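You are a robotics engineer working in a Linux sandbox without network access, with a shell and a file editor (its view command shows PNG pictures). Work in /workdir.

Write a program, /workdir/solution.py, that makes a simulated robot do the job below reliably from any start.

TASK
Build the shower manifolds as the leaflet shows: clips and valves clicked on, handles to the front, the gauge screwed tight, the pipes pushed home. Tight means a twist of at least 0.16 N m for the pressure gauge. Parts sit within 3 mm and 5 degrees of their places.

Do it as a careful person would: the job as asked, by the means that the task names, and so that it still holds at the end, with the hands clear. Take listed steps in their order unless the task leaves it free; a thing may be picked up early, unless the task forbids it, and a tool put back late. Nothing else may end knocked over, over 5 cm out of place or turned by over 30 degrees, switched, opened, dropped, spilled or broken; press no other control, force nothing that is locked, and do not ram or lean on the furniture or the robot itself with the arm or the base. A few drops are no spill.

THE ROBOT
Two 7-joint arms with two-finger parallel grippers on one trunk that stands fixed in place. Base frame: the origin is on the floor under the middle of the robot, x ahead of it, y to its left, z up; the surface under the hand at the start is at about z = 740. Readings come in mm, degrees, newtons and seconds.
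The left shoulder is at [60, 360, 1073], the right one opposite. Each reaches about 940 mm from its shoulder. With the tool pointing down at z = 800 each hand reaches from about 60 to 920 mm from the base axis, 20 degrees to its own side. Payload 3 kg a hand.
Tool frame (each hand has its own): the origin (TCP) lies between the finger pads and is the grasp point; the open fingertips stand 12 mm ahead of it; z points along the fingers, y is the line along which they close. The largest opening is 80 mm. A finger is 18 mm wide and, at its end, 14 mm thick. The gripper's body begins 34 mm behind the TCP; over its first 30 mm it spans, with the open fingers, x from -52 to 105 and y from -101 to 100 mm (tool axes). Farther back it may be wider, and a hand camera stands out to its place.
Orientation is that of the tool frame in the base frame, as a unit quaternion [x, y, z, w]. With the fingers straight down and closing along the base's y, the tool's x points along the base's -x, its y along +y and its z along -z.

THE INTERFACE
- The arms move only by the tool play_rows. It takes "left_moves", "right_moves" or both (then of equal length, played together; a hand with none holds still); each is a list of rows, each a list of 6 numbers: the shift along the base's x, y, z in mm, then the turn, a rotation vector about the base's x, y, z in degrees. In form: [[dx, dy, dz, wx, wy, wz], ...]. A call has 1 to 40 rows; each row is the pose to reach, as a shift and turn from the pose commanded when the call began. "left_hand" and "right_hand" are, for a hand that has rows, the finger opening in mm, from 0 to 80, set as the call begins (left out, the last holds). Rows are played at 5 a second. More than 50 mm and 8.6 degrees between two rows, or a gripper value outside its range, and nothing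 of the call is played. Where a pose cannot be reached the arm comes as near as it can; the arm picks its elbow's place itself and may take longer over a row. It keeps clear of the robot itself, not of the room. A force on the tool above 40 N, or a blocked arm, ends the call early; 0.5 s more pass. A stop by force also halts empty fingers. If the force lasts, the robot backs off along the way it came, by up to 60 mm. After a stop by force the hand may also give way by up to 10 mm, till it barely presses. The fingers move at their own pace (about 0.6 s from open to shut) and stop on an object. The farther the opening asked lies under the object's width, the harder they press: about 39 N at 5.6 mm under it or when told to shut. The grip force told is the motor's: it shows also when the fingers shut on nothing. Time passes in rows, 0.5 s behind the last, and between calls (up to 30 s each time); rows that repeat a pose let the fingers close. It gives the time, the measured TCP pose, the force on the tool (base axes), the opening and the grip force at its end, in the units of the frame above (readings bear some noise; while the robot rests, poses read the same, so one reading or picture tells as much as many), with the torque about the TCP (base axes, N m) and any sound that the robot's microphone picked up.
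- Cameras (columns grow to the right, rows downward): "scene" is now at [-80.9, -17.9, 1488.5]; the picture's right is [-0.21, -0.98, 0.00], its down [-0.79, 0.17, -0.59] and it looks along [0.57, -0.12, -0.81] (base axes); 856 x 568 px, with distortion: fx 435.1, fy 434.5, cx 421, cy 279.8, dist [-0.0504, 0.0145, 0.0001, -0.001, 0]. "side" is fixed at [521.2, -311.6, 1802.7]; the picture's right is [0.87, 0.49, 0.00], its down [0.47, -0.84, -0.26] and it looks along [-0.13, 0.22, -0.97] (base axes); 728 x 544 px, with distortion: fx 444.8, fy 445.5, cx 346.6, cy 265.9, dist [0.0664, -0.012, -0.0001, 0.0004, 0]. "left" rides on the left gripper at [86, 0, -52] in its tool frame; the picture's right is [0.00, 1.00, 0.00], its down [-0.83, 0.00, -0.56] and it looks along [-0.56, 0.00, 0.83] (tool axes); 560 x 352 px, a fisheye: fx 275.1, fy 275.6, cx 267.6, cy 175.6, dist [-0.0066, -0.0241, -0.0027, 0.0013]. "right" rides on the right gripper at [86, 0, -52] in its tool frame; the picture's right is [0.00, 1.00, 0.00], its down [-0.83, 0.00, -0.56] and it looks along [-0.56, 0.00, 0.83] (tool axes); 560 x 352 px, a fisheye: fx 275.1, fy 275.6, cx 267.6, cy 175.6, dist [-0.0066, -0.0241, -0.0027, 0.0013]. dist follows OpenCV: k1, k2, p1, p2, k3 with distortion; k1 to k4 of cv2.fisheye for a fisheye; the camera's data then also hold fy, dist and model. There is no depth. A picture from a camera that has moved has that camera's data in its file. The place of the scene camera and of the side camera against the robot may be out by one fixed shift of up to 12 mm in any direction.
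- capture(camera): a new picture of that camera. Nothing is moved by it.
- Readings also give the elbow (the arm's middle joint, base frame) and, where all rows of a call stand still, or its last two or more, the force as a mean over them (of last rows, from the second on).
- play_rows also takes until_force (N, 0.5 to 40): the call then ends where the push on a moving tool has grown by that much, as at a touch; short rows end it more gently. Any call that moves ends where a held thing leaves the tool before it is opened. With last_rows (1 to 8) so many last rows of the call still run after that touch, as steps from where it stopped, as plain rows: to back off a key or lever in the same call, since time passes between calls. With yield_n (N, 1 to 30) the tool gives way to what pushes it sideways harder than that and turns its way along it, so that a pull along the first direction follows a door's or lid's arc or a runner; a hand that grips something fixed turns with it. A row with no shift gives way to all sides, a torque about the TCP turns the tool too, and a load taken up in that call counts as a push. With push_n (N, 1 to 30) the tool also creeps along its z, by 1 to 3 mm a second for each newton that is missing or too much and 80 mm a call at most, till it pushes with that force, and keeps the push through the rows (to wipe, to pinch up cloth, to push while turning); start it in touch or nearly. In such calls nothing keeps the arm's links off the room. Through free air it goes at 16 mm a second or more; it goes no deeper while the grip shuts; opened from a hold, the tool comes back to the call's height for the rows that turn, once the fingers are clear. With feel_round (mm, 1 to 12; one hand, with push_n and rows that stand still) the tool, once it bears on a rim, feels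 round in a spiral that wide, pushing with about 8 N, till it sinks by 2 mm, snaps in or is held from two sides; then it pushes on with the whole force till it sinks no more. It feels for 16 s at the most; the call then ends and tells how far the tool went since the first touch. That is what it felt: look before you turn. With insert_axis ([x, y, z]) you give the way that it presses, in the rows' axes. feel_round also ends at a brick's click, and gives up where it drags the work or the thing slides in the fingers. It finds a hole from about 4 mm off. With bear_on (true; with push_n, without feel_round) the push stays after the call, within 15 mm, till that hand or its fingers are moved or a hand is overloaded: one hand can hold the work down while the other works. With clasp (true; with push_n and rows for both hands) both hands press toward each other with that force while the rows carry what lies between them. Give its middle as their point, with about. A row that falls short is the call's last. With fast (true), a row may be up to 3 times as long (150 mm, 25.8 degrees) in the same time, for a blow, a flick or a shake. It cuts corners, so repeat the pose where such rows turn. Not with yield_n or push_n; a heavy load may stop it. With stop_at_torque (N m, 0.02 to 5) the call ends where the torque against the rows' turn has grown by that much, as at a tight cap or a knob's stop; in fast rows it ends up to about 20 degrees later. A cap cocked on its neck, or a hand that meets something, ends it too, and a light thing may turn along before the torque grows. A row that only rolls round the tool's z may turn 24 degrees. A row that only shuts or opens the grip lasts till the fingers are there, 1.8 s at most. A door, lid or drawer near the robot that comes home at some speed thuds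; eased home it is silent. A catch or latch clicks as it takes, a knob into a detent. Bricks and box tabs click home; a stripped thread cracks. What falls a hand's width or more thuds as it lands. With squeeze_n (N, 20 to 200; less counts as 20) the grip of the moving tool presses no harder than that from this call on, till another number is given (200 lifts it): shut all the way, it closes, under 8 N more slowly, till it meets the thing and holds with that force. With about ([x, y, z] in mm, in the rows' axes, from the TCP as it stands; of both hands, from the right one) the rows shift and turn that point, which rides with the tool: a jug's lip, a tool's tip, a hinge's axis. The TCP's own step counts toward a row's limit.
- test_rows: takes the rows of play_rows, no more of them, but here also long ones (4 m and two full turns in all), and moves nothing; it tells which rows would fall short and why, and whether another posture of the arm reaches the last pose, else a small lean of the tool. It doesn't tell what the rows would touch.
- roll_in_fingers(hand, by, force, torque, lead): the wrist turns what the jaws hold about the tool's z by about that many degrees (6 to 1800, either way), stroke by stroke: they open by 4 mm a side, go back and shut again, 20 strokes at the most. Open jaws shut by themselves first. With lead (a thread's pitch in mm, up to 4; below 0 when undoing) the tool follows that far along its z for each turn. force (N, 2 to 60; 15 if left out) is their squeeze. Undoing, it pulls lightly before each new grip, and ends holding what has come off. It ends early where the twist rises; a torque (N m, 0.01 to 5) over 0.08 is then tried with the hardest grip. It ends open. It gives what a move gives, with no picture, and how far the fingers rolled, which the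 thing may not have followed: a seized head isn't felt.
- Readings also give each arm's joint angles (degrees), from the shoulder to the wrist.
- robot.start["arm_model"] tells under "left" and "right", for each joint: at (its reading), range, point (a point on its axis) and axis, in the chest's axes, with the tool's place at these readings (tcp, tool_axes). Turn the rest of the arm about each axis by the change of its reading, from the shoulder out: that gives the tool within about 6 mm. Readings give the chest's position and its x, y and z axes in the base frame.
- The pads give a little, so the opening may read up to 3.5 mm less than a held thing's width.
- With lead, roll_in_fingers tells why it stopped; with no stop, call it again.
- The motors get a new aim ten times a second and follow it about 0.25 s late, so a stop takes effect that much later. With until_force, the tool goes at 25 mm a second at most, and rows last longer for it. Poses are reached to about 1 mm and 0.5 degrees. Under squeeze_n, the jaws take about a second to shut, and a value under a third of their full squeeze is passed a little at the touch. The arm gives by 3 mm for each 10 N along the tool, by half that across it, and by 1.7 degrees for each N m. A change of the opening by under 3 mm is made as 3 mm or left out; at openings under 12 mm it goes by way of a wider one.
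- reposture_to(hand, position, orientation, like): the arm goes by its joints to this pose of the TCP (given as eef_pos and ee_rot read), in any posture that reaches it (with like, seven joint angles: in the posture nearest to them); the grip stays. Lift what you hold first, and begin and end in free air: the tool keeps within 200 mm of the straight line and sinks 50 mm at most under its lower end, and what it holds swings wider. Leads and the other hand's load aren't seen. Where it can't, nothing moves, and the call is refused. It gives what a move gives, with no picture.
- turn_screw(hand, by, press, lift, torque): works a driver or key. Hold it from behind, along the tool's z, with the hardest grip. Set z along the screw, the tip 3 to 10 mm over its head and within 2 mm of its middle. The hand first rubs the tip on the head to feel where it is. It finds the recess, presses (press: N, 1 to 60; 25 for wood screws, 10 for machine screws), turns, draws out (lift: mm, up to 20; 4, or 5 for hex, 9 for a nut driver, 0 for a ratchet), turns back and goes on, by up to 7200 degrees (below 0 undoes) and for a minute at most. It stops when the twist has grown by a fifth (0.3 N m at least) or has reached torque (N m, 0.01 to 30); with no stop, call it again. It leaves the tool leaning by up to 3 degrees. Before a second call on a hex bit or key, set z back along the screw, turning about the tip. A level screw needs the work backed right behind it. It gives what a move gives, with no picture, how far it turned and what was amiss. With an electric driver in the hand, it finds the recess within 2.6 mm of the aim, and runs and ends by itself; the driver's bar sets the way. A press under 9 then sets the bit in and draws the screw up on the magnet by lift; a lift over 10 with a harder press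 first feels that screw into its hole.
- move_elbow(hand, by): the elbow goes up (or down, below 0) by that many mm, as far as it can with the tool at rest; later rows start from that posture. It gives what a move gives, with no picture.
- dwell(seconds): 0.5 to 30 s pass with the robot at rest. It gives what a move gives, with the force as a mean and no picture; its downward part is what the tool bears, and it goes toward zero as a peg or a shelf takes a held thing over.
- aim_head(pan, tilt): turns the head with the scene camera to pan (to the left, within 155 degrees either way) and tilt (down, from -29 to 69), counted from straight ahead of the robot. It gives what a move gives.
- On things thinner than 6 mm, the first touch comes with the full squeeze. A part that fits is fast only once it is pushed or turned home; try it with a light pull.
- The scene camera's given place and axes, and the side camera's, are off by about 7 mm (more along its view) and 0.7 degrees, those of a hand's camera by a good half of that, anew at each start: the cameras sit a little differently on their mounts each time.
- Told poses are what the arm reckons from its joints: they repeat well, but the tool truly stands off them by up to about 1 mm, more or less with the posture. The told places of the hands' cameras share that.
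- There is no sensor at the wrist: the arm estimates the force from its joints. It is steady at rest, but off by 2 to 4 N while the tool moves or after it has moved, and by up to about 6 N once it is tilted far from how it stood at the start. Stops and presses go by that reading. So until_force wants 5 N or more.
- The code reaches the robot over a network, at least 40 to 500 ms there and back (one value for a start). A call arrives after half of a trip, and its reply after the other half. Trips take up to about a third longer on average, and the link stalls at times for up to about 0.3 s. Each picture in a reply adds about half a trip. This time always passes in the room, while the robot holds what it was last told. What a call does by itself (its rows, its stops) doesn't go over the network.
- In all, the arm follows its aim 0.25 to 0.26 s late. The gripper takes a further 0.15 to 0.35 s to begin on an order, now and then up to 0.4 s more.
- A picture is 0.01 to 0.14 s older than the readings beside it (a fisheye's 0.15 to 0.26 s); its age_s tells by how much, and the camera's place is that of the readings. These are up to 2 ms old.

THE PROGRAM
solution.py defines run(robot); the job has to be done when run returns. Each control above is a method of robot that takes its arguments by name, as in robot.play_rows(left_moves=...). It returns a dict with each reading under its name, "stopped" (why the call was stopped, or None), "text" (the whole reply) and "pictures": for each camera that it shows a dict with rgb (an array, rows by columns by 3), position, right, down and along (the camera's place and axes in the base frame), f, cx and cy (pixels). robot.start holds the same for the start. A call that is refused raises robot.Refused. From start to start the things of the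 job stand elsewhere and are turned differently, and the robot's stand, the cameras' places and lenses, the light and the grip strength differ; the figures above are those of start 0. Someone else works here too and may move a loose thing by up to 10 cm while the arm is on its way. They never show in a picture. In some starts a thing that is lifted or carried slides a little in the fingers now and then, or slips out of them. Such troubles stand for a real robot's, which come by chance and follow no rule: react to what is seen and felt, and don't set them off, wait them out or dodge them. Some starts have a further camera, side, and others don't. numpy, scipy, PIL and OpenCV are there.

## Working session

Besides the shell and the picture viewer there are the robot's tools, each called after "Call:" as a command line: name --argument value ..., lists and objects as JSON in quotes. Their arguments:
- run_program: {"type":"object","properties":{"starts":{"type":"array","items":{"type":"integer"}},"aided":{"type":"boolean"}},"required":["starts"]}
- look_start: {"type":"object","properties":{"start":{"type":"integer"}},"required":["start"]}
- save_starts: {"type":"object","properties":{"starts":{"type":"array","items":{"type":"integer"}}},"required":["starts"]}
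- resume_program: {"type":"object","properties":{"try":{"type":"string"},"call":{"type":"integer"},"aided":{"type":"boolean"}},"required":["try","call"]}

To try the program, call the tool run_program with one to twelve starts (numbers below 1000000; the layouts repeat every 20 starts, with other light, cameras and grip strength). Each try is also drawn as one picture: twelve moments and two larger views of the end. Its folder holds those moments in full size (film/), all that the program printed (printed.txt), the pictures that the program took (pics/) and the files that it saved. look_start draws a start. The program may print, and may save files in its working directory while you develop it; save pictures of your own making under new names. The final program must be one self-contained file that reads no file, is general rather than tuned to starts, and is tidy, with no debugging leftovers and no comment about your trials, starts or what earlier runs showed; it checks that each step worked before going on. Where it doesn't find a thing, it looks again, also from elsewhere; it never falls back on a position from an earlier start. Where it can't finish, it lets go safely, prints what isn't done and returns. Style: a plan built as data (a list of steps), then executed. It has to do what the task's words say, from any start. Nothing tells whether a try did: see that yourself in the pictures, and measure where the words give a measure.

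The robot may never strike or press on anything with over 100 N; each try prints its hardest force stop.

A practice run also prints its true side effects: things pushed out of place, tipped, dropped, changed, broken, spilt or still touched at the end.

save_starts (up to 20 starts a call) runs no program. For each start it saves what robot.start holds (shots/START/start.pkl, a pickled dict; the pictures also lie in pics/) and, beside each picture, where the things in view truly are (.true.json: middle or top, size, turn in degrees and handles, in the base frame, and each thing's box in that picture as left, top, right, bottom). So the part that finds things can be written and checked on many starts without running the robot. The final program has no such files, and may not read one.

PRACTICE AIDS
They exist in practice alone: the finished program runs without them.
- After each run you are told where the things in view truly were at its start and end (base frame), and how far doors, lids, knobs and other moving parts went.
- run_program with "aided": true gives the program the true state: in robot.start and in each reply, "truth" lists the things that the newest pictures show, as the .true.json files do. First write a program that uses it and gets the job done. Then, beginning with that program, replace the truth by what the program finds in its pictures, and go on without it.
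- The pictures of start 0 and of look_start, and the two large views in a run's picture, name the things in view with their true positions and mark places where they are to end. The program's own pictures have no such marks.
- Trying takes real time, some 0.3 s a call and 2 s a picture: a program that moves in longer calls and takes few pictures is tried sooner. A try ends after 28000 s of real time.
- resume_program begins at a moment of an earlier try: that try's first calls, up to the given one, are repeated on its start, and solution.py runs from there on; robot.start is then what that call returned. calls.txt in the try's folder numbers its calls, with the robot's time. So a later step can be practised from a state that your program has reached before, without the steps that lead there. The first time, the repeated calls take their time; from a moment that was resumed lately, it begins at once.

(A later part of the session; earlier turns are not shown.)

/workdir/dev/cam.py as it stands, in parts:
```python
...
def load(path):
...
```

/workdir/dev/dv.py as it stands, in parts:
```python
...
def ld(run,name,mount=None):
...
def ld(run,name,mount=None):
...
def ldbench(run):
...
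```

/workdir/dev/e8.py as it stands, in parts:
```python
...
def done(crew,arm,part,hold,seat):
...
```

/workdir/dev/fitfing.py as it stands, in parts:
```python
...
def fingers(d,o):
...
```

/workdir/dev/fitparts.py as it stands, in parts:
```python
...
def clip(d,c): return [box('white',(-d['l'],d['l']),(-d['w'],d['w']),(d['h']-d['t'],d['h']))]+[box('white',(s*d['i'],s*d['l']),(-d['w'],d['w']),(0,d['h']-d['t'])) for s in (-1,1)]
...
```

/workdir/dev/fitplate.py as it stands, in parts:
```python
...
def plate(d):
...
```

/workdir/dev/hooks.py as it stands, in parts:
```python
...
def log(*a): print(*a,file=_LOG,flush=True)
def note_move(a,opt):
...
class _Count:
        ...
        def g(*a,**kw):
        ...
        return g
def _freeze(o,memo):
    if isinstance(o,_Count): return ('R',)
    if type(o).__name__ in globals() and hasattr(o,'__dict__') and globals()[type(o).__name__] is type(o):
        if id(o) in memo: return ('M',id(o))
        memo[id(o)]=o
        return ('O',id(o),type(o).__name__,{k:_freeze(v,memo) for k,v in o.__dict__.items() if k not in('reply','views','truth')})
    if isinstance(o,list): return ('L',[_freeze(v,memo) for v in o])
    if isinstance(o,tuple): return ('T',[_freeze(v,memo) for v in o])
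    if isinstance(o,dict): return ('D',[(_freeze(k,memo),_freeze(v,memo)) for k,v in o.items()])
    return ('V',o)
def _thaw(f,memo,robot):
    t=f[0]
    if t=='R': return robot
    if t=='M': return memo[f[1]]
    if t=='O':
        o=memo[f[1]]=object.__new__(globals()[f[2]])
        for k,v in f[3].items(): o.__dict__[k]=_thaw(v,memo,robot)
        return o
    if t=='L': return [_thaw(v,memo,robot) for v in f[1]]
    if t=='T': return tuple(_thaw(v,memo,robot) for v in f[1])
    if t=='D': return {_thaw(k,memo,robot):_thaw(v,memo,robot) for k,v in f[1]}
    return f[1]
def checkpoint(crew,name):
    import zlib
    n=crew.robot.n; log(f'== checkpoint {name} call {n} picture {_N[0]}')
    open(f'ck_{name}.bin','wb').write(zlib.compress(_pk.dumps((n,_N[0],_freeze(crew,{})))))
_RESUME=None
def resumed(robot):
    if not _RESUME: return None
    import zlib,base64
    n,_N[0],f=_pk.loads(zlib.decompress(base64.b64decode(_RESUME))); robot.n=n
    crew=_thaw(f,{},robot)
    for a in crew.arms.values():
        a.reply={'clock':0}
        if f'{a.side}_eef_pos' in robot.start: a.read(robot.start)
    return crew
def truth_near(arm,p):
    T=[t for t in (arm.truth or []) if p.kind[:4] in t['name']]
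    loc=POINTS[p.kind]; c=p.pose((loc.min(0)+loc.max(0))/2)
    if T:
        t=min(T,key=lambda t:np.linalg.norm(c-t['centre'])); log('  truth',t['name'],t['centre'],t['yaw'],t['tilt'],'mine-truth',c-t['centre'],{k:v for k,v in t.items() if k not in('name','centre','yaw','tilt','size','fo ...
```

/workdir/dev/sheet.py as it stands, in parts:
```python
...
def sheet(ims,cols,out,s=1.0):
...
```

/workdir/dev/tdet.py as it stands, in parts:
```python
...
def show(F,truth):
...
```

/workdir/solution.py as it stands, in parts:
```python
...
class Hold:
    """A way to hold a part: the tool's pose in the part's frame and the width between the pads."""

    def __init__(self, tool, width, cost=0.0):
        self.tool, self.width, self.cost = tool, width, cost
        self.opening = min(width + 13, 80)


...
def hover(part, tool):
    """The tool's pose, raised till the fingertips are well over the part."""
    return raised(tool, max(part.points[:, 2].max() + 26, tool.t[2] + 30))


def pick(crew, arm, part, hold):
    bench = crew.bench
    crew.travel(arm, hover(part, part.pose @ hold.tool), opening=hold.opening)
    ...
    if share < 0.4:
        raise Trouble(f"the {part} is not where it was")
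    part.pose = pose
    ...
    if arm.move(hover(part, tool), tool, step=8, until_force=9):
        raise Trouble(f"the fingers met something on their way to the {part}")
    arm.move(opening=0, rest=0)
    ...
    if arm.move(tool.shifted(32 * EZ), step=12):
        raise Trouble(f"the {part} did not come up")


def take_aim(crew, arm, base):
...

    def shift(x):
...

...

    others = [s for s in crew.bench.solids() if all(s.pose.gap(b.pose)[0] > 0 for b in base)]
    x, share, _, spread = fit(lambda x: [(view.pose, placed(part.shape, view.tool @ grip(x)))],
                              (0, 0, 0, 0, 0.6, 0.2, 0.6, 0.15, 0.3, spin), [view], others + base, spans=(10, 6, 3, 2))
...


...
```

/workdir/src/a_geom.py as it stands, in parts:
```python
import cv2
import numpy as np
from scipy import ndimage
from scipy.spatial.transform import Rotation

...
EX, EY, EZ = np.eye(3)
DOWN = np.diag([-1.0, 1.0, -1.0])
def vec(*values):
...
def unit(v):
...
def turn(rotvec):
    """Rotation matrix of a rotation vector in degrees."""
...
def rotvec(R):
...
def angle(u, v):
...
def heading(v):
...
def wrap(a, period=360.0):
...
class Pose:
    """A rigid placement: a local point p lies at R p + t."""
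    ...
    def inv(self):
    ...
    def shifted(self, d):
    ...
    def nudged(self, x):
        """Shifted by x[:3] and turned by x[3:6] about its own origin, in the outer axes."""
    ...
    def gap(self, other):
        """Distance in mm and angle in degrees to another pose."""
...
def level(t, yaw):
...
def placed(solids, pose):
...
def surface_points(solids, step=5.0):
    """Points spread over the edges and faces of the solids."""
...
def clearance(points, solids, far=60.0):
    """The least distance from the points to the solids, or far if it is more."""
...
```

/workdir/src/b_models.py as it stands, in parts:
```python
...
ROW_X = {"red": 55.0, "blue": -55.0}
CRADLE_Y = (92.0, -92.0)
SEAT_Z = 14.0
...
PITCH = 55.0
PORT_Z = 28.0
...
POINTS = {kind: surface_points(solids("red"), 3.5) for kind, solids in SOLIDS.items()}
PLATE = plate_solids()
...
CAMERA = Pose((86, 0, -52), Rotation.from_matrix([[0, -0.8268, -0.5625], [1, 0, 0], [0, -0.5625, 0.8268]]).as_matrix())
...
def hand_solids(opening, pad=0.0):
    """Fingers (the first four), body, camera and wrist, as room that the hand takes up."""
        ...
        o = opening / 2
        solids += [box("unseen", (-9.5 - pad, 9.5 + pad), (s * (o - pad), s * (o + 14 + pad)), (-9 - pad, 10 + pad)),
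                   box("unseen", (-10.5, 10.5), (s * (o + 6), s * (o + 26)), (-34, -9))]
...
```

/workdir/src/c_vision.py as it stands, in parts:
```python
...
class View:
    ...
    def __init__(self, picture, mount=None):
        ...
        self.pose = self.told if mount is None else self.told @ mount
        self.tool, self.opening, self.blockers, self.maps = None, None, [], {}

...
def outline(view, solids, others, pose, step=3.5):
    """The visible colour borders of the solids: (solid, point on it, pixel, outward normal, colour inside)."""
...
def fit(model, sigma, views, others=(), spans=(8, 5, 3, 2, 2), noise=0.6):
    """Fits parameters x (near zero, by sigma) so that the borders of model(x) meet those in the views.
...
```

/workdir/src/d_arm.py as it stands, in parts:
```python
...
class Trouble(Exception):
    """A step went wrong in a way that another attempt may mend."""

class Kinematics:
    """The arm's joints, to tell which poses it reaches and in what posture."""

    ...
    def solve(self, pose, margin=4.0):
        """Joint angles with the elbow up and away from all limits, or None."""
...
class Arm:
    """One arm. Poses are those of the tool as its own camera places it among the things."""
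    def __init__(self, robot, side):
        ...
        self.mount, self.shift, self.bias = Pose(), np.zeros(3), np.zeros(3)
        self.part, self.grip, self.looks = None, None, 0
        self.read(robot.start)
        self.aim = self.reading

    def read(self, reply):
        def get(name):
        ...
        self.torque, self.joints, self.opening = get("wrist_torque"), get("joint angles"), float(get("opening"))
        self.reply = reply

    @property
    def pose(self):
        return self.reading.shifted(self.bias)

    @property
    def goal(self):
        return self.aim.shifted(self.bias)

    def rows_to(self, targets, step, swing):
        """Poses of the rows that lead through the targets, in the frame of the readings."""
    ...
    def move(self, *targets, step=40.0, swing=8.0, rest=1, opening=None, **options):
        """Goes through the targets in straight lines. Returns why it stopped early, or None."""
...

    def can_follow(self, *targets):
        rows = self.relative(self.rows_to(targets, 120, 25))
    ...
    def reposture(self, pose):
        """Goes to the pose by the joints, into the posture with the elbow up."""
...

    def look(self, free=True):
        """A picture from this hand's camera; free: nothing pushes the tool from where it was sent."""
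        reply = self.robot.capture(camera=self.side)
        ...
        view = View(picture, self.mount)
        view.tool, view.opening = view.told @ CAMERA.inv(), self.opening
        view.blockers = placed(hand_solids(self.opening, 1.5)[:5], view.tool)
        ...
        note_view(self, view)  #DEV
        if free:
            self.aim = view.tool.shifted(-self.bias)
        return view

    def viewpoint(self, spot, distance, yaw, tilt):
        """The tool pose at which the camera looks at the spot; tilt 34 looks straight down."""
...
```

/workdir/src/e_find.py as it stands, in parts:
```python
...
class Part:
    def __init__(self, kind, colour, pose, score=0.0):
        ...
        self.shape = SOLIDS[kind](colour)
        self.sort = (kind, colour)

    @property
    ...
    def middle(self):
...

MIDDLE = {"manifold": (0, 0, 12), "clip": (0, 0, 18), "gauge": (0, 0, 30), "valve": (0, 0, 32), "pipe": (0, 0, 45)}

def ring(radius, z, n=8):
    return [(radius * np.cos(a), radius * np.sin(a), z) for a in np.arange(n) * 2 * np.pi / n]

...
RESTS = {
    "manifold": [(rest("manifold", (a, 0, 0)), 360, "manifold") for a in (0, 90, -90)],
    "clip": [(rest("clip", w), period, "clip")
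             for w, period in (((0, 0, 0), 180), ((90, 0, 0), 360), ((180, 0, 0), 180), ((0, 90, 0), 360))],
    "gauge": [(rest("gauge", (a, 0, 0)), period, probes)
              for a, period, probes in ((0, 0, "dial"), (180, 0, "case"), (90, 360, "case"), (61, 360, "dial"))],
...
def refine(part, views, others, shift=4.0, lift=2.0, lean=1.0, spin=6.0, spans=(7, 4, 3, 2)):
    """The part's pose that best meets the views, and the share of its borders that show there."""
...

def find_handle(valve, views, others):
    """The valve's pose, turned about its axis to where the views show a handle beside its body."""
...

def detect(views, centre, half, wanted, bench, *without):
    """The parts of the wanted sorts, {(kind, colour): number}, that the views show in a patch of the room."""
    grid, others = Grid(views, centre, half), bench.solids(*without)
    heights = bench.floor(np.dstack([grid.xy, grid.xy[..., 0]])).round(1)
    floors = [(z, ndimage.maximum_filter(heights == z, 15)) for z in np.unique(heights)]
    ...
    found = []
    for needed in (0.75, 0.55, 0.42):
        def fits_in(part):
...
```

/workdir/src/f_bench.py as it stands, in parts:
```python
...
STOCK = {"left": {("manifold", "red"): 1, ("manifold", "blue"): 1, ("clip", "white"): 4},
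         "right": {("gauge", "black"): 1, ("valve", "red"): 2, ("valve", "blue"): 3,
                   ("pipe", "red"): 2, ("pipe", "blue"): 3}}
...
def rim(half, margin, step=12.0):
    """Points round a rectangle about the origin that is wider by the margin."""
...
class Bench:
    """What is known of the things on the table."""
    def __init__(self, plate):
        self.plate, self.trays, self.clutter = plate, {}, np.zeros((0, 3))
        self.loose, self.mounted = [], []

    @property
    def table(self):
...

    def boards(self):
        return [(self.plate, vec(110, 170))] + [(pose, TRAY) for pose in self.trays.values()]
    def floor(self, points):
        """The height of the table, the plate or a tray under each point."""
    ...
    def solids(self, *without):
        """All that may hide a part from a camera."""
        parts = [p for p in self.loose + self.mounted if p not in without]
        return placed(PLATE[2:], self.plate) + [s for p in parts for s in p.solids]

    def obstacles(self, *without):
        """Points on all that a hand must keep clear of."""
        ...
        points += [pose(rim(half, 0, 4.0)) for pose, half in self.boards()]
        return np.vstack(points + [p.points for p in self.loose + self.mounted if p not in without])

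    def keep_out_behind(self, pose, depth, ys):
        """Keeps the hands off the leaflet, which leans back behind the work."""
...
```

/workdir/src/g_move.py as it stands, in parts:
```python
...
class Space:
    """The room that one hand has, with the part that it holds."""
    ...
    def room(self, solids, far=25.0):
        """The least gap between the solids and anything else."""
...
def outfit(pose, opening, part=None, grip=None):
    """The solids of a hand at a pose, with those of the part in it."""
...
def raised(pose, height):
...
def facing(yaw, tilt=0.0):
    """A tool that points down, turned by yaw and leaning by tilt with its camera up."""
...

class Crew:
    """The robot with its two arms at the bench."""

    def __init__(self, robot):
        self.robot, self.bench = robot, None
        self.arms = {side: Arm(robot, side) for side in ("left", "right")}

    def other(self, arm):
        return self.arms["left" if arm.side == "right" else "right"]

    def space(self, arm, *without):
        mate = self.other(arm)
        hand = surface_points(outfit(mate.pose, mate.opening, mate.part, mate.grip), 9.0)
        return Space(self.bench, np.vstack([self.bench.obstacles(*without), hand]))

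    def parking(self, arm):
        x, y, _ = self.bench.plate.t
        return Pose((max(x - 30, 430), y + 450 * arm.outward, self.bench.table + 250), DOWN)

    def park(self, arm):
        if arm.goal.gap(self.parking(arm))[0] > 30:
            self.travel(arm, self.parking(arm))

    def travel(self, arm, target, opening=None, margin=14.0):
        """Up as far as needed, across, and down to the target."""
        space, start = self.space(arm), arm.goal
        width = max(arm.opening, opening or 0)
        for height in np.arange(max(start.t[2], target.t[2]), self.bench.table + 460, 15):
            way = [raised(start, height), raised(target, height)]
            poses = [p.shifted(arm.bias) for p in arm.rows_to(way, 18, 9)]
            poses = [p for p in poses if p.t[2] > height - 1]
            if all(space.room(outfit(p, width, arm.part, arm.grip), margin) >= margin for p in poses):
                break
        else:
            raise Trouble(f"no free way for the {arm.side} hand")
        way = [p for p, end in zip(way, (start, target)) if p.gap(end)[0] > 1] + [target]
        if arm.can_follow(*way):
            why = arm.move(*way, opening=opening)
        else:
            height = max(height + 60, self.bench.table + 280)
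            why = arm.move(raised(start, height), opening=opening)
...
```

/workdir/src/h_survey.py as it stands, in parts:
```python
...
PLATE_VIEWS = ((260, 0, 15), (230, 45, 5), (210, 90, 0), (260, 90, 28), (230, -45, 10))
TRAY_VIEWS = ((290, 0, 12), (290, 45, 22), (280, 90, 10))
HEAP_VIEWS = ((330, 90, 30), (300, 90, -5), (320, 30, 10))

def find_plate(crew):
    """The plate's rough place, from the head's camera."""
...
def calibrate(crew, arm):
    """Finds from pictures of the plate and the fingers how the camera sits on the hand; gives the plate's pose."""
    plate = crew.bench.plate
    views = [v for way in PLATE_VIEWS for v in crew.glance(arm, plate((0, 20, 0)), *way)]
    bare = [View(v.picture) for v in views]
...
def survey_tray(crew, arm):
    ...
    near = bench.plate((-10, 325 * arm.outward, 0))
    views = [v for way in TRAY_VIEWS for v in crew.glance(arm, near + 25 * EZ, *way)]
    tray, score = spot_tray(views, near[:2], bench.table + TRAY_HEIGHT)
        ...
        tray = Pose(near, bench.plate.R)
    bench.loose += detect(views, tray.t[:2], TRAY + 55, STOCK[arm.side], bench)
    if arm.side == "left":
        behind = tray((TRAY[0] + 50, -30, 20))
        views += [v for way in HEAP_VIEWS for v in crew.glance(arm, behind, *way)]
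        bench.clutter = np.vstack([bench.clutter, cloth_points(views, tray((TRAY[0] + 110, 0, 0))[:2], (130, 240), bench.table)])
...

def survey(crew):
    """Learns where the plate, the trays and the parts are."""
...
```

View /workdir/v/a.png

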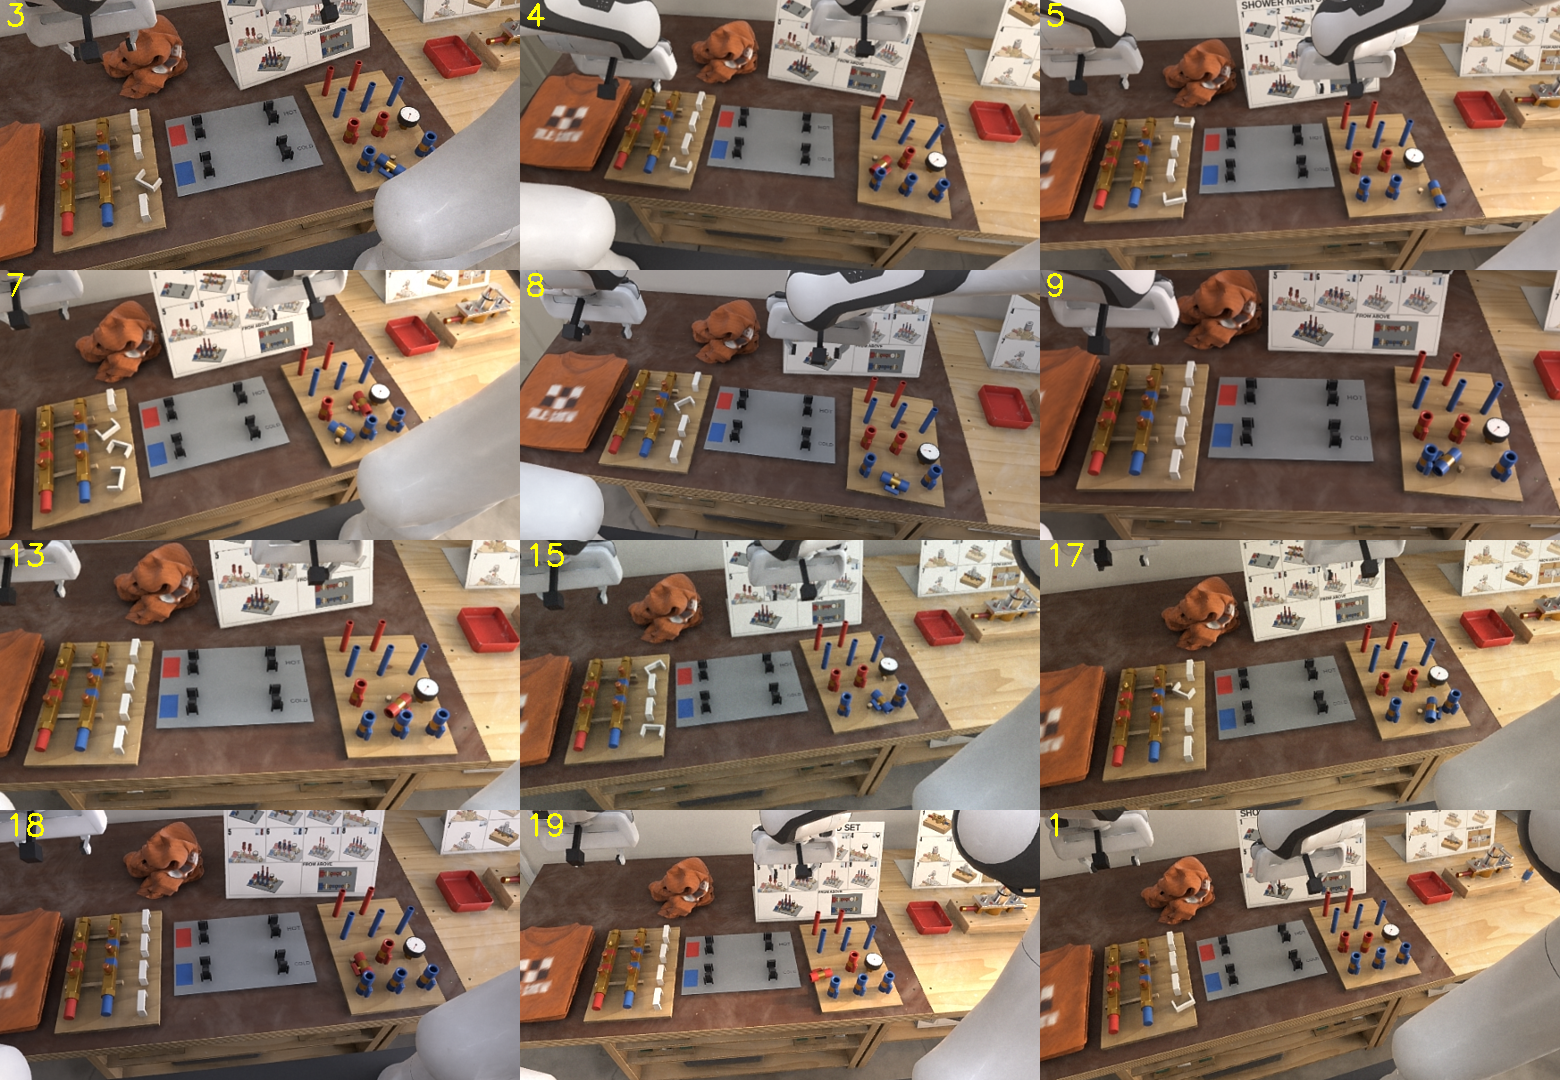

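```bash
cd /workdir; cat runs/009_start10/log.txt runs/011_start10/log.txt | grep -hE "^mounted|  grip |  base |  pick" | cut -c1-110; grep -h "  pick" runs/012_start10/log.txt | cut -c1-60 | head -5;  grep -o "q \[[^]]*\]" runs/012_start10/log.txt | awk '{gsub(/[\[\]q]/,""); print $3}' | tr '\n' ' ' | cut -c1-600; cat > /tmp/t.py <<'EOF'
exec(open('/workdir/dev/dv.py').read())
for r in ('008_start3','008_start10'):
    b=ldbench(r); L=b.trays['left']; P=L.inv()(b.clutter); c=P[(P[:,1]>-185)&(P[:,2]<170)]
    print(r,b.plate.inv()(L.t),b.plate.inv()(b.trays['right'].t),c.min(0),c.max(0))
import json
T=json.load(open('/workdir/shots/10/pics/000_scene.true.json'))['things']
for t in T[:6]: print(t['name'],b.trays['left' if 'man' in t['name'] else 'right'].inv()(t['centre']))
p=pickle.load(open('/workdir/shots/10/start.pkl','rb'))['pictures']['left']; print({k:v for k,v in p.items() if k!='rgb'})
v=ld('012_start10','p055'); print(v.rgb.shape); Image=__import__('PIL.Image').Image; sheet([np.ascontiguousarray(ld('012_start10',n).rgb.astype(np.uint8)[::-1,::-1]) for n in ('p054','p055')],2,'/workdir/v/a.png')
EOF
python3 /tmp/t.py
```

```text
  pick red manifold 0.83 [ 1.1  0.3 -0.2] [-0.1 -0.  -0. ]
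  grip 0.54 [-0.5 -0.  -1.6 -0.1 -1.4  0. ] [0.2 0.1 0.4 0.4 0.5 0.1]
  base 0.94 242 [ 0.3  0.   0.2 -0.1] [0.1 0.1 0.1 0. ]
  grip 0.61 [ 0.3  0.1  0.4 -0.4  0.7  0. ] [0.3 0.1 0.3 0.4 0.4 0.1]
  base 0.91 260 [ 0.3 -0.3  0.2 -0. ] [0.1 0.1 0.1 0. ]
mounted red manifold 0.78 [ 0.2 -1.3 -0.4] [ 0.2 -0.1 -0.2]
  pick blue manifold 0.84 [ 0.9  0.5 -0.3] [ 0.1 -0.2 -0. ]
  grip 0.63 [-1.4 -0.   0.2 -0.2 -0.9 -0. ] [0.3 0.1 0.3 0.3 0.4 0.1]
  base 0.87 177 [0.4 0.2 0.1 0. ] [0.1 0.1 0.1 0.1]
  grip 0.62 [-0.   0.  -0.1 -0.1 -0.1  0. ] [0.3 0.1 0.3 0.3 0.3 0.1]
  base 0.84 182 [ 0.6  0.  -0.   0. ] [0.1 0.1 0.1 0.1]
mounted blue manifold 0.78 [ 0.4  0.5 -0.5] [ 0.  -0.  -0.1]
  pick clip 0.73 [ 0.9  0.9 -0.1] [-0.1  0.1 -0.4]
  grip 0.15 [ 0.4 -0.   0.1 -0.  -1.5  0. ] [1.2 0.4 0.7 0.6 1.4 0.5]
  base 0.93 646 [-0.  -0.6  0.2 -0.1] [0.  0.  0.1 0. ]
  grip 0.23 [-0.5 -0.1  0.3  0.1 -0.8  0. ] [0.7 0.3 0.4 0.5 0.9 0.5]
  base 0.92 618 [ 0.4 -0.4  0.1 -0.1] [0.  0.  0.1 0. ]
mounted clip 0.57 [-0.1 -1.   1.4] [-1.2  0.7 -0.4]
  pick clip 0.97 [1.  0.9 0.4] [-0.   0.   0.7]
  grip 0.86 [-0.   0.2  0.  -0.1  0.1 -0.1] [0.3 0.2 0.2 0.3 0.7 0.4]
  base 0.87 293 [ 0.1 -0.3  0.3 -0.1] [0.1 0.1 0.2 0.1]
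  grip 0.79 [ 0.2 -0.1 -0.1  0.   0.3  0. ] [0.4 0.2 0.2 0.3 0.8 0.4]
  base 0.86 282 [ 0.  -0.   0.1 -0.1] [0.1 0.1 0.2 0.1]
mounted clip 0.89 [-0.5 -0.2  3.2] [-0.1  0.7 -0.2]
  pick clip 0.88 [0.7 0.7 0.1] [-0.1  0.1 -0.2]
  grip 0.75 [ 0.2  0.2 -0.  -0.1 -0.  -0. ] [0.3 0.1 0.2 0.1 0.3 0.4]
  base 0.97 597 [ 0.6 -0.2  0.2  0. ] [0.  0.  0.1 0. ]
mounted clip 0.41 [0. 0. 0.] [-0.5 -0.  -0.2]
  pick clip 0.78 [ 1.3  0.9 -0.1] [ 0.1 -0.2  0.2]
  grip 0.75 [ 0.8  0.   0.1 -0.  -0.2 -0.1] [0.3 0.1 0.2 0.1 0.3 0.4]
  base 0.9 204 [-0.1 -0.2 -0.1 -0. ] [0.1 0.1 0.1 0.1]
mounted clip 0.66 [ 0.1 -0.   0.8] [-0.5 -0.  -0.1]
  pick gauge 0.98 [ 0.2  0.3 -0.2] [-0. -0.  0.]
  grip 0.84 [-0.4  0.  -0.1  0.   0.  -0. ] [0.2 0.1 0.2 0.1 0.2 0.5]
  base 0.68 68 [-0.5  0.8  0.1 -0. ] [0.2 0.3 0.3 0.1]
  pick red valve 0.84 [-0.1  0.4 -0.1] [-0.2 -0.4  1.3]
  pick red valve 0.85 [-0.1  0.6 -0.5] [-0.5 -0.2 -0.2]
  pick blue valve 0.81 [-0.   0.4 -0.1] [-0.3 -0.3  1.6]
  pick blue valve 0.86 [ 0.3  0.5 -0. ] [-0.1 -0.1  0.8]
  pick blue valve 0.85 [-0.2 -0.  -0.2] [-0.1 -0.5  0.7]
0 0 0 0 0 0 0 -1 0 2 8 7 5 3 2 1 0 0 -1 -2 -3 -4 -6 -8 -9 -11 -13 -13 -14 -19 -17 -17 -21 -9 -8 -8 -8 -8 -8 -8 -8 -8 -8 -8 -8 -8 -8 -8 -8 -8 -9 -26 -24 -24 -28 -15 -14 -14 -14 -15 -27 -22 -22 -27 -7 -7 -6 -6 -7 -26 -28 -28 -28 -9 -8 -8 -8 -8 -36 -30 -30 -39 -14 -13 -12 -12 -13 -18 -17 -18 -19 -11 -10 -10 -10 -10 -10 -10 -10 -10 -10 -10 -10 -10 -10 -10 -10 -10 -20 -18 -18 -19 -12 -12 -11 -11 -11 -19 -19 -19 -21 -3 -3 -2 -2 -2 -20 -20 -20 -22 -3 -3 -3 -3 -3 -2 -2 -23 -21 -21 -22 -4 -4 -3 -3 -3 2 -6 6 
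008_start3 [ -9.01 320.     5.84] [ -33.   -327.93    6.2 ] [ 202.86 -183.22   -6.27] [403.     6.   164.73]
008_start10 [  2.94 311.96   5.85] [ -29.04 -333.93    6.11] [ 208.71 -137.07    3.  ] [318.68 -12.66  63.  ]
hot manifold [-7.33 75.74 32.08]
red pipe tail [119.26  75.94  44.08]
red pipe tail [120.19   0.89  44.08]
cold manifold [-6.75 -5.29 32.08]
blue pipe tail [44.21 75.01 44.08]
blue pipe tail [45.14 -0.04 44.08]
{'position': array([ 320.3,   62.4, 1116.9]), 'right': array([-0.,  1., -0.]), 'down': array([0.83, 0.  , 0.56]), 'along': array([ 0.56,  0.  , -0.83]), 'f': 275.1, 'cx': 267.6, 'cy': 175.6, 'fy': 275.6, 'dist': array([-0.01, -0.02, -0.  ,  0.  ]), 'model': 'fisheye', 'age_s': 0.17}
(352, 560, 3)
```

View /workdir/v/a.png

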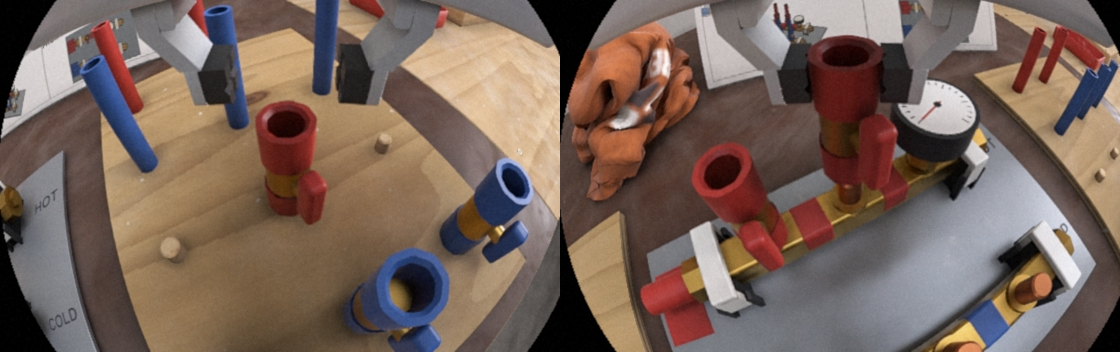

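```bash
cd /workdir; cp -r src /tmp/src_old; python3 - <<'EOF'
import re
def sub(f,a,b,n=1):
    s=open(f).read(); assert a in s,(f,a); open(f,'w').write(s.replace(a,b) if n==0 else s.replace(a,b,n))
f='src/a_geom.py'
sub(f,'import cv2\nimport numpy as np\nfrom scipy import ndimage\n','''"""Builds the shower manifolds: finds the parts with the hands' cameras and mounts them in the leaflet's order."""

from collections import Counter, namedtuple

import cv2
import numpy as np
from scipy import ndimage
from scipy.spatial import cKDTree
''')
f='src/b_models.py'
sub(f,'(-9 - pad, 10 + pad))','(-9 - pad, 11.5))')
f='src/d_arm.py'
sub(f,'''class Kinematics:''','''class Lost(Trouble):
    """A part is not where it should be."""

    def __init__(self, message, where):
        super().__init__(message)
        self.where = where


class Kinematics:''')
sub(f,'''        self.part, self.grip, self.looks = None, None, 0
''','''        self.part, self.hold, self.grip, self.doubt = None, None, None, 1.0
        self.looks, self.clicks = 0, 0
''')
sub(f,'''        self.reply = reply

''','''        self.reply = reply
        self.clicks += any(line.startswith("heard") and ("snap" in line or "click" in line)
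                           for line in reply["text"].splitlines())
        if self.part and self.opening < max(self.hold.width - 8, self.hold.width / 2):
            part, self.part, self.aim = self.part, None, self.reading
            note_move(self, "SLIP")  #DEV
            raise Lost(f"the {part} slipped out of the fingers", self.pose.t)

''')
sub(f,'''    def can_follow(self''','''    def withdraw(self, shift):
        """Moves away by the shift, also where a push was still on."""
        target = self.pose.shifted(shift)
        if self.move(target, step=20) and self.pose.gap(target)[0] > 6:
            self.move(target, step=20)

    def take(self, part, hold, doubt=1.0):
        """Shuts the fingers on the part; doubt scales how far it may sit from where the hold has it."""
        self.move(opening=0, rest=0)
        if not hold.width - 5 < self.opening < hold.width + 3:
            self.move(opening=hold.opening, rest=0)
            raise Lost(f"the fingers missed the {part}", self.pose.t)
        self.part, self.hold, self.grip, self.doubt = part, hold, hold.tool.inv(), doubt

    def release(self):
        self.part = None
        self.move(opening=self.hold.opening, rest=0)

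    def can_follow(self''')
sub(f,'''    def look(self, free=True):
        """A picture from this hand's camera; free: nothing pushes the tool from where it was sent."""''','''    def look(self):
        """A picture from this hand's camera, taken while the tool is free."""''')
sub(f,'''        if free:
            self.aim = view.tool.shifted(-self.bias)
''','''        self.aim = view.tool.shifted(-self.bias)
''')
sub(f,'view.tool, view.opening = view.told @ CAMERA.inv(), self.opening','view.tool = view.told @ CAMERA.inv()')
sub('src/c_vision.py','self.tool, self.opening, self.blockers, self.maps = None, None, [], {}','self.tool, self.blockers, self.maps = None, [], {}')
f='src/e_find.py'
sub(f,'''        self.sort = (kind, colour)
''','''        self.sort, self.step, self.confirmed = (kind, colour), None, False
''')
sub(f,'''"pipe": (0, 0, 45)}

def ring''','''"pipe": (0, 0, 45)}


def ring''')
sub(f,'''def find_handle(''','''def is_gone(part, views, others):
    """Whether the views have a clear sight of the part's place and do not show it there."""
    if sum(len(outline(v, part.solids, others + v.blockers, v.pose)[0]) for v in views) < 50:
        return False
    return refine(part, views, others, spans=(7, 3, 2))[1] < 0.35


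def find_handle(''')
sub(f,'''def detect(views, centre, half, wanted, bench, *without):''','''def detect(views, centre, half, wanted, bench, least):''')
sub(f,'bench.solids(*without)\n    heights','bench.solids()\n    heights')
sub(f,'for needed in (0.75, 0.55, 0.42):','for needed in (0.75, (0.75 + least) / 2, least):')
f='src/f_bench.py'
sub(f,'''        self.loose, self.mounted = [], []
''','''        self.loose, self.mounted = [], {}
''')
sub(f,'''    def boards(self):''','''    def parts(self, *without):
        return [p for p in self.loose + list(self.mounted.values()) if p not in without]

    def missing(self):
        """How many parts of each sort are not accounted for."""
        return Counter(STOCK["left"]) + Counter(STOCK["right"]) - Counter(p.sort for p in self.parts())

    def seat(self, step):
        return (self.mounted[step.base].pose if step.base else self.plate) @ step.seat

    def boards(self):''')
sub(f,'''        parts = [p for p in self.loose + self.mounted if p not in without]
        return placed(PLATE[2:], self.plate) + [s for p in parts for s in p.solids]''','''        return placed(PLATE[2:], self.plate) + [s for p in self.parts(*without) for s in p.solids]''')
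sub(f,'for p in self.loose + self.mounted if p not in without])','for p in self.parts(*without)])')
f='src/g_move.py'
s=open(f).read()
s=s[:s.index('class Crew:')]+'''class Crew:
    """The robot with its two arms at the bench."""

    def __init__(self, robot):
        self.robot, self.bench = robot, None
        self.arms = {side: Arm(robot, side) for side in ("left", "right")}
        self.done, self.sought, self.failed = set(), None, []

    def other(self, arm):
        return self.arms["left" if arm.side == "right" else "right"]

    def nearest(self, point):
        return self.arms["left" if point[1] > 0 else "right"]

    def space(self, arm):
        mate = self.other(arm)
        hand = surface_points(outfit(mate.pose, mate.opening, mate.part, mate.grip), 9.0)
        return Space(self.bench, np.vstack([self.bench.obstacles(), hand]))

    def park(self, arm):
        x, y, _ = self.bench.plate.t
        aside = Pose((np.clip(x - 30, 430, 520), y + 470 * arm.outward, self.bench.table + 250), DOWN)
        if arm.goal.gap(aside)[0] > 30:
            self.fly(arm, aside)

    def travel(self, arm, target, opening=None):
        """Goes to the target, with the other hand out of the way unless it holds something."""
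        if not self.other(arm).part:
            self.park(self.other(arm))
        self.sought = (arm, target)
        self.fly(arm, target, opening)

    def fly(self, arm, target, opening=None, margin=14.0):
        """Up as far as needed, across, and down to the target."""
        space, start = self.space(arm), arm.goal
        width = max(arm.opening, opening or 0)
        for height in np.arange(max(start.t[2], target.t[2]), self.bench.table + 460, 15):
            way = [raised(start, height), raised(target, height)]
            poses = [p.shifted(arm.bias) for p in arm.rows_to(way, 18, 9)]
            poses = [p for p in poses if p.t[2] > height - 1]
            if all(space.room(outfit(p, width, arm.part, arm.grip), margin) >= margin for p in poses):
                break
        else:
            raise Trouble(f"no free way for the {arm.side} hand")
        way = [p for p, end in zip(way, (start, target)) if p.gap(end)[0] > 1] + [target]
        if arm.can_follow(*way):
            why = arm.move(*way, opening=opening)
        else:
            height = max(height + 60, self.bench.table + 280)
            why = arm.move(raised(start, height), opening=opening)
            if why in (None, "short"):
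                above = [raised(target, z) for z in np.arange(height, self.bench.table + 170, -30)]
                arm.reposture(next((p for p in above if arm.kin.solve(p) is not None), above[0]))
                why = arm.move(target)
        if why == "short":
            why = arm.move(target)
        if why:
            raise Trouble(f"the {arm.side} arm stopped on its way ({why})")

    def glance(self, arm, spot, distance, yaw, tilt):
        """A picture of the spot; yaw counts toward the robot's middle."""
        space = Space(self.bench, self.bench.obstacles())
        for farther, more in ((0, 0), (0, 12), (0, -12), (60, 0), (0, 24), (60, 12), (60, -12)):
            pose = arm.viewpoint(spot, distance + farther, -arm.outward * yaw, tilt + more)
            if arm.kin.solve(pose) is not None and space.room(outfit(pose, 80)) > 15:
                self.travel(arm, pose, opening=80)
                return [arm.look()]
        log("  no viewpoint", spot, distance, yaw, tilt)  #DEV
        return []

    def look_round(self, arm, spot, ways):
        return [view for way in ways for view in self.glance(arm, spot, *way)]


'''
open(f,'w').write(s)
f='src/h_survey.py'
sub(f,'[v for way in PLATE_VIEWS for v in crew.glance(arm, plate((0, 20, 0)), *way)]','crew.look_round(arm, plate((0, 20, 0)), PLATE_VIEWS)')
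sub(f,'[v for way in TRAY_VIEWS for v in crew.glance(arm, near + 25 * EZ, *way)]','crew.look_round(arm, near + 25 * EZ, TRAY_VIEWS)')
sub(f,'[v for way in HEAP_VIEWS for v in crew.glance(arm, behind, *way)]','crew.look_round(arm, behind, HEAP_VIEWS)')
sub(f,'STOCK[arm.side], bench)','STOCK[arm.side], bench, 0.42)')
s=open(f).read()
s=s[:s.index('def survey(crew):')]+'''def survey(crew, _step):
    """Learns where the plate, the trays and the parts are."""
    left, right = crew.arms["left"], crew.arms["right"]
    bench = crew.bench = Bench(find_plate(crew))
    bench.keep_out_behind(bench.plate, 175, (-260, 140))
    bench.plate = calibrate(crew, right)
    survey_tray(crew, right)
    shift = bench.plate.t - calibrate(crew, left).t
    left.shift, left.bias = left.shift + shift, left.bias + shift
    survey_tray(crew, left)
    for part in bench.loose: log("  found", part, part.middle, part.pose.R[2], round(part.score, 2))  #DEV


def take_stock(crew, where):
    """Looks for parts that have gone from their places: first round a point, then all over the table."""
    bench = crew.bench
    spots = [bench.plate((x, y, 0)) for x in (0, -170, 190) for y in (0, 320, -320)]
    spots = sorted(spots, key=lambda s: np.linalg.norm(s - where) + 2 * abs(bench.plate.inv()(s)[0]))
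    for spot, ways in [(where, TRAY_VIEWS)] + [(s, SEARCH_VIEWS) for s in spots]:
        spot = vec(spot[0], spot[1], bench.table + 30)
        views = crew.look_round(crew.nearest(spot), spot, ways)
        if not views:
            continue
        for part in bench.parts():
            if np.abs(part.middle - spot)[:2].max() < 170 and is_gone(part, views, bench.solids(part)):
                log("  gone", part, part.middle)  #DEV
                crew.forget(part)
        found = detect(views, spot[:2], (210, 210), bench.missing(), bench, 0.55) if bench.missing() else []
        for part in found:
            part.confirmed = True
            log("  found", part, part.middle, part.pose.R[2], round(part.score, 2))  #DEV
        bench.loose += found
        if not bench.missing():
            return


'''
s=s.replace('HEAP_VIEWS = (','SEARCH_VIEWS = ((260, -30, 25), (260, 30, 8), (250, 90, 25))\nHEAP_VIEWS = (')
open(f,'w').write(s)
sub('src/g_move.py','''    def space(self, arm):''','''    def forget(self, part):
        """Takes the part off the bench's lists; if it was mounted, its step is to be done again."""
        if part.step:
            del self.bench.mounted[part.step.name]
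            self.done.discard(part.step.name)
            part.step = None
        else:
            self.bench.loose.remove(part)

    def space(self, arm):''')
EOF
cat > src/i_hold.py <<'EOF'
# ---------------------------------------------------------------- choosing grips

ENOUGH, LEAST = 6.0, 1.5
ROUND = range(0, 360, 15)
LEANS = (0, 12, -12, 24)


def crowding(gap):
    """What it costs to work with no more than this gap."""
    return 6 * (ENOUGH - min(gap, ENOUGH)) if gap >= LEAST else np.inf


class Hold:
    """A way to hold a part: the tool's pose in the part's frame and the width between the pads."""

    def __init__(self, tool, width, cost=0.0):
        self.tool, self.width, self.cost = tool, width, cost
        self.opening = min(width + 13, 80) if width else 0


def usable(kind, holds):
    """Those of the holds in which the open hand keeps clear of the part itself."""
    for hold in holds:
        hold.cost += crowding(clearance(hold.tool.inv()(POINTS[kind]), hand_solids(hold.opening), ENOUGH) + 1.5)
    return [hold for hold in holds if hold.cost < np.inf]


def from_above(at, width, yaws, leans=LEANS):
    return [Hold(Pose(at, facing(yaw, lean)), width, abs(lean)) for yaw in yaws for lean in leans]


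MOUNTING_HOLDS = {kind: usable(kind, holds) for kind, holds in {
    "manifold": from_above((-14, 0, 19), 24, (0, 180), (0, 10, -10)),
    "clip": from_above((0, 0, 28), 51, (90, -90)),
    "gauge": from_above((0, 0, 37), 50, ROUND, (0,)),
    "valve": from_above((0, 0, 58), 25.4, ROUND),
    "pipe": from_above((0, 0, 78), 15.5, ROUND)}.items()}

# Where else the pads can take a part: a point, the line along which they close (None: any across its axis), width, cost.
PINCHES = {
    "manifold": [((-14, 0, 12), EY, 24, 0), ((-14, 0, 12), EZ, 24, 0)],
    "clip": [((0, 0, 3), EX, 51, 0), ((0, 0, 18), EX, 51, 0), ((0, 0, 26), EY, 15.4, 5), ((0, 0, 27.4), EZ, 4.8, 10)]
    + [((x, 0, 12), line, width, 15) for x in (-23.4, 23.4) for line, width in ((EX, 3.9), (EY, 15.4))],
    "gauge": [((0, 0, 11), None, 21, 0), ((0, 0, 36), None, 50, 0)],
    "valve": [((0, 0, 4), None, 25.4, 0), ((0, 0, 60), None, 25.4, 0), ((0, 0, 32), EZ, 64, 5),
              ((-7.9, 0, 32), EX, 38.6, 20)],
    "pipe": [((0, 0, z), None, 15.5, 0) for z in (12, 30, 45, 60, 78)],
}

# The other poses, in a part's own frame, in which it looks the same; FREE_TURNING parts do at any turn as well.
GUISES = {"manifold": [Pose()], "clip": [Pose(), level((0, 0, 0), 180)], "gauge": [Pose()],
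          "valve": [Pose(), Pose((0, 0, 64), turn(180 * EX))], "pipe": [Pose(), Pose((0, 0, 90), turn(180 * EX))]}
FREE_TURNING = ("gauge", "pipe")


def upright_guises(kind):
    if kind in FREE_TURNING:
        return [level((0, 0, 0), yaw) for yaw in range(0, 360, 30)]
    return [guise for guise in GUISES[kind] if guise.R[2, 2] > 0]


def resting_holds(kind, pose, bench):
    """The holds from above that a part offers as it rests, with the fingertips off the floor."""
    holds, axis = [], pose.R[:, 2]
    for point, line, width, cost in PINCHES[kind]:
        if line is not None:
            lines = [(pose.R @ line, 0)]
        elif abs(axis[2]) > 0.9:
            lines = [(pose.R @ turn(yaw * EZ) @ EX, 0) for yaw in range(0, 180, 20)]
        else:
            lines = [(turn(roll * axis) @ unit(np.cross(axis, EZ)), abs(roll)) for roll in (0, 10, -10)]
        tips = [(x, side * (width / 2 + y), 12) for x in (-9, 9) for side in (-1, 1) for y in (0, 18)]
        for y, roll in [(side * y, roll) for y, roll in lines for side in (-1, 1) if abs(y[2]) < 0.5]:
            z = unit(y[2] * y - EZ)
            for lean in LEANS + (-24,):
                tool = Pose(pose(point), np.column_stack([np.cross(y, z), y, z]) @ turn(lean * EY))
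                lack = max((bench.floor(tool(tips)) + 1 - tool(tips)[:, 2]).max(), 0)
                if lack < 7.5:
                    holds.append(Hold(pose.inv() @ tool.shifted(lack * EZ), width, cost + abs(lean) + 2 * roll + lack))
    return usable(kind, holds)


def nearest_rest(kind, up):
    """The resting pose in which this direction of the part comes nearest to pointing up."""
    turns = upright_guises(kind) if kind in FREE_TURNING else [Pose()]
    return max((resting @ guise @ spin for resting, _, _ in RESTS[kind] for guise in GUISES[kind] for spin in turns),
               key=lambda pose: pose.R[2] @ up)


def backed(tool, distance):
    return tool.shifted(-distance * tool.R[:, 2])


def cheapest(options, surcharge):
    """Of (estimate, option) pairs the one that costs least with its surcharge: (cost, option)."""
    best = (np.inf, None)
    for estimate, option in sorted(options, key=lambda pair: pair[0]):
        if estimate >= best[0]:
            break
        cost = estimate + surcharge(option)
        if cost < best[0]:
            best = (cost, option)
    return best


# A hand in a hold on a part that is at a pose.
Stance = namedtuple("Stance", "arm pose hold")
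# How a part gets from one stance to another; if two hands share the work, they meet with the part at that pose.
Way = namedtuple("Way", "cost part start end meeting")


class Planner:
    """Finds ways to move one part among the others."""

    def __init__(self, crew, part, *without):
        self.crew, self.bench, self.part, self.known = crew, crew.bench, part, {}
        self.space = Space(self.bench, self.bench.obstacles(part, *without))

    def estimate(self, stance):
        """The cost of a stance as far as it is quickly told: a lean, a twisted wrist, the other arm's side."""
        arm, tool = stance.arm, stance.pose @ stance.hold.tool
        across = (self.bench.plate.t[1] - tool.t[1]) * arm.outward
        if across > 300 or tool.R[2, 2] > -0.7:
            return np.inf
        yaw = abs(wrap(heading(-tool.R[:, 0]) + 25 * arm.outward))
        return stance.hold.cost + 0.05 * yaw + 0.3 * max(yaw - 100, 0) + 0.3 * max(across - 130, 0)

    def judge(self, stance):
        """The rest of its cost: want of room or reach, and having failed there before."""
        arm, tool = stance.arm, stance.pose @ stance.hold.tool
        cost = crowding(self.space.room(outfit(tool, stance.hold.opening), ENOUGH))
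        if cost == np.inf or any(arm.kin.solve(tool.shifted(up * EZ)) is None for up in (0, 60)):
            return np.inf
        gaps = [pose.gap(tool) for who, pose in self.crew.failed if who is arm]
        return cost + 25 * sum(distance < 70 and turned < 20 for distance, turned in gaps)

    def surcharge(self, stances):
        total = 0.0
        for stance in stances:
            if total < np.inf and stance not in self.known:
                self.known[stance] = self.judge(stance)
            total += self.known.get(stance, 0.0)
        return total

    def best(self, stances, count=1):
        """The few cheapest of the stances that work, as (cost, stance)."""
        options, chosen = [(self.estimate(stance), stance) for stance in stances], []
        while len(chosen) < count:
            cost, stance = cheapest(options, lambda s: self.surcharge([s]))
            if stance is None:
                break
            chosen.append((cost, stance))
            options = [option for option in options if option[1] is not stance]
        return chosen

    def direct(self, pose, seats):
        """One hand takes the part as it is to be mounted."""
        starts = [Stance(arm, pose @ guise, hold) for guise in GUISES[self.part.kind]
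                  for arm in self.crew.arms.values() for hold in MOUNTING_HOLDS[self.part.kind]]
        options = [(first + self.estimate(end), (start, end)) for start in starts
                   if (first := self.estimate(start)) < np.inf for end in [start._replace(pose=s) for s in seats]]
        cost, stances = cheapest(options, self.surcharge)
        return Way(cost, self.part, *stances, None) if stances else None

    def handed_on(self, pose, seats):
        """One hand takes the part as it lies, and the other takes it over as it is to be mounted."""
        kind = self.part.kind
        for arm in sorted(self.crew.arms.values(), key=lambda a: (self.bench.plate.t[1] - pose.t[1]) * a.outward):
            starts = [Stance(arm, guise, hold) for guise in [pose @ g for g in GUISES[kind] if g.R[2, 2] < 0] + [pose]
                      for hold in resting_holds(kind, guise, self.bench)
                      if np.linalg.norm(hold.tool.t - MOUNTING_HOLDS[kind][0].tool.t) > 23 and hold.tool.R[2, 0] < 0.5]
            starts = self.best(starts, 4)
            ends = [Stance(self.crew.other(arm), seat, hold) for seat in seats for hold in MOUNTING_HOLDS[kind]]
            ends = self.best(ends, 8) if starts else []
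            pairs = [(first + second, start, end) for first, start in starts for second, end in ends]
            for cost, start, end in sorted(pairs, key=lambda pair: pair[0]):
                meeting = self.meeting(start, end)
                if meeting:
                    return Way(cost + 100, self.part, start, end, meeting)
        return None

    def meeting(self, *stances):
        """A pose of the part in the air at which both hands can hold it, or None."""
        left, right = sorted(stances, key=lambda stance: stance.arm.side)
        hands = [outfit(stance.hold.tool, stance.hold.opening) for stance in (left, right)]
        if clearance(surface_points(hands[0], 6.0), hands[1], ENOUGH) < 3:
            return None
        a, b = left.hold.tool.R[:, 2], right.hold.tool.R[:, 2]
        y = unit(b - a)
        up = -(a + b) if angle(a, b) < 160 else left.hold.tool.R[:, 0]
        x = unit(np.cross(y, up))
        frame = np.array([x, y, np.cross(x, y)])
        for roll, pitch in ((0, 0), (15, 0), (-15, 0), (0, -25), (0, -60), (0, 25), (0, -90), (0, 90), (0, 180)):
            R = turn(pitch * EY) @ turn(roll * EX) @ frame
            for height in (130, 160, 190, 230, 270):
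                for spot in ((470, 0), (470, -90), (470, 90)):
                    pose = Pose(vec(*spot, self.bench.table + height) - R @ MIDDLE[self.part.kind], R)
                    if (all(self.space.room(placed(hand, pose), 22) >= 22 for hand in hands)
                            and all(s.arm.kin.solve(backed(pose @ s.hold.tool, back), 12) is not None
                                    for s in stances for back in (0, 60))):
                        return pose
        return None

    def to_seat(self, pose, seats):
        return self.direct(pose, seats) or self.handed_on(pose, seats)

    def free_spots(self, avoid):
        """Level places on the trays and the plate with room about them, as (cost, point)."""
        bench, points = self.bench, self.space.points
        spots = [tray((x, y, 0)) for tray in bench.trays.values() for x in range(-120, 121, 15) for y in range(-75, 76, 15)]
        spots = np.array(spots + [bench.plate((x, -142, 0)) for x in (-60, 0, 60)])
        low, tall = (cKDTree(points[points[:, 2] > bench.table + z, :2]).query(spots[:, :2])[0] for z in (14, 45))
        costs = 0.05 * np.linalg.norm(spots - self.part.middle, axis=1) + 2 * np.maximum(45 - low, 0)
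        costs += 0.3 * np.maximum(120 - tall, 0)
        chosen = []
        for cost, spot in sorted(zip(costs, spots), key=lambda pair: pair[0]):
            if (len(chosen) < 12 and all(np.linalg.norm(spot - other) > 40 for _, other in chosen)
                    and (avoid is None or np.linalg.norm((spot - avoid)[:2]) > 140)):
                chosen.append((cost, spot))
        return chosen

    def put_aside(self, starts, seats=None, avoid=None):
        """From one of the (cost, stance) pairs to a free spot: one from which it gets to a seat, or one far from a point."""
        options, spots = [], self.free_spots(avoid)
        for first, start in starts:
            resting = nearest_rest(self.part.kind, -start.hold.tool.R[:, 2])
            for second, spot in spots:
                ends = [start._replace(pose=level(spot, yaw) @ resting) for yaw in range(0, 360, 30)]
                options += [(first + second + self.estimate(end), (start, end)) for end in ends]
        for cost, (start, end) in sorted(options, key=lambda pair: pair[0])[:300]:
            if (cost < np.inf and self.space.room(placed(self.part.shape, end.pose.shifted(3 * EZ)), ENOUGH) > 5
                    and self.surcharge([end]) < 30 and (seats is None or self.to_seat(end.pose, seats))):
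                return Way(cost, self.part, start, end, None)
        return None

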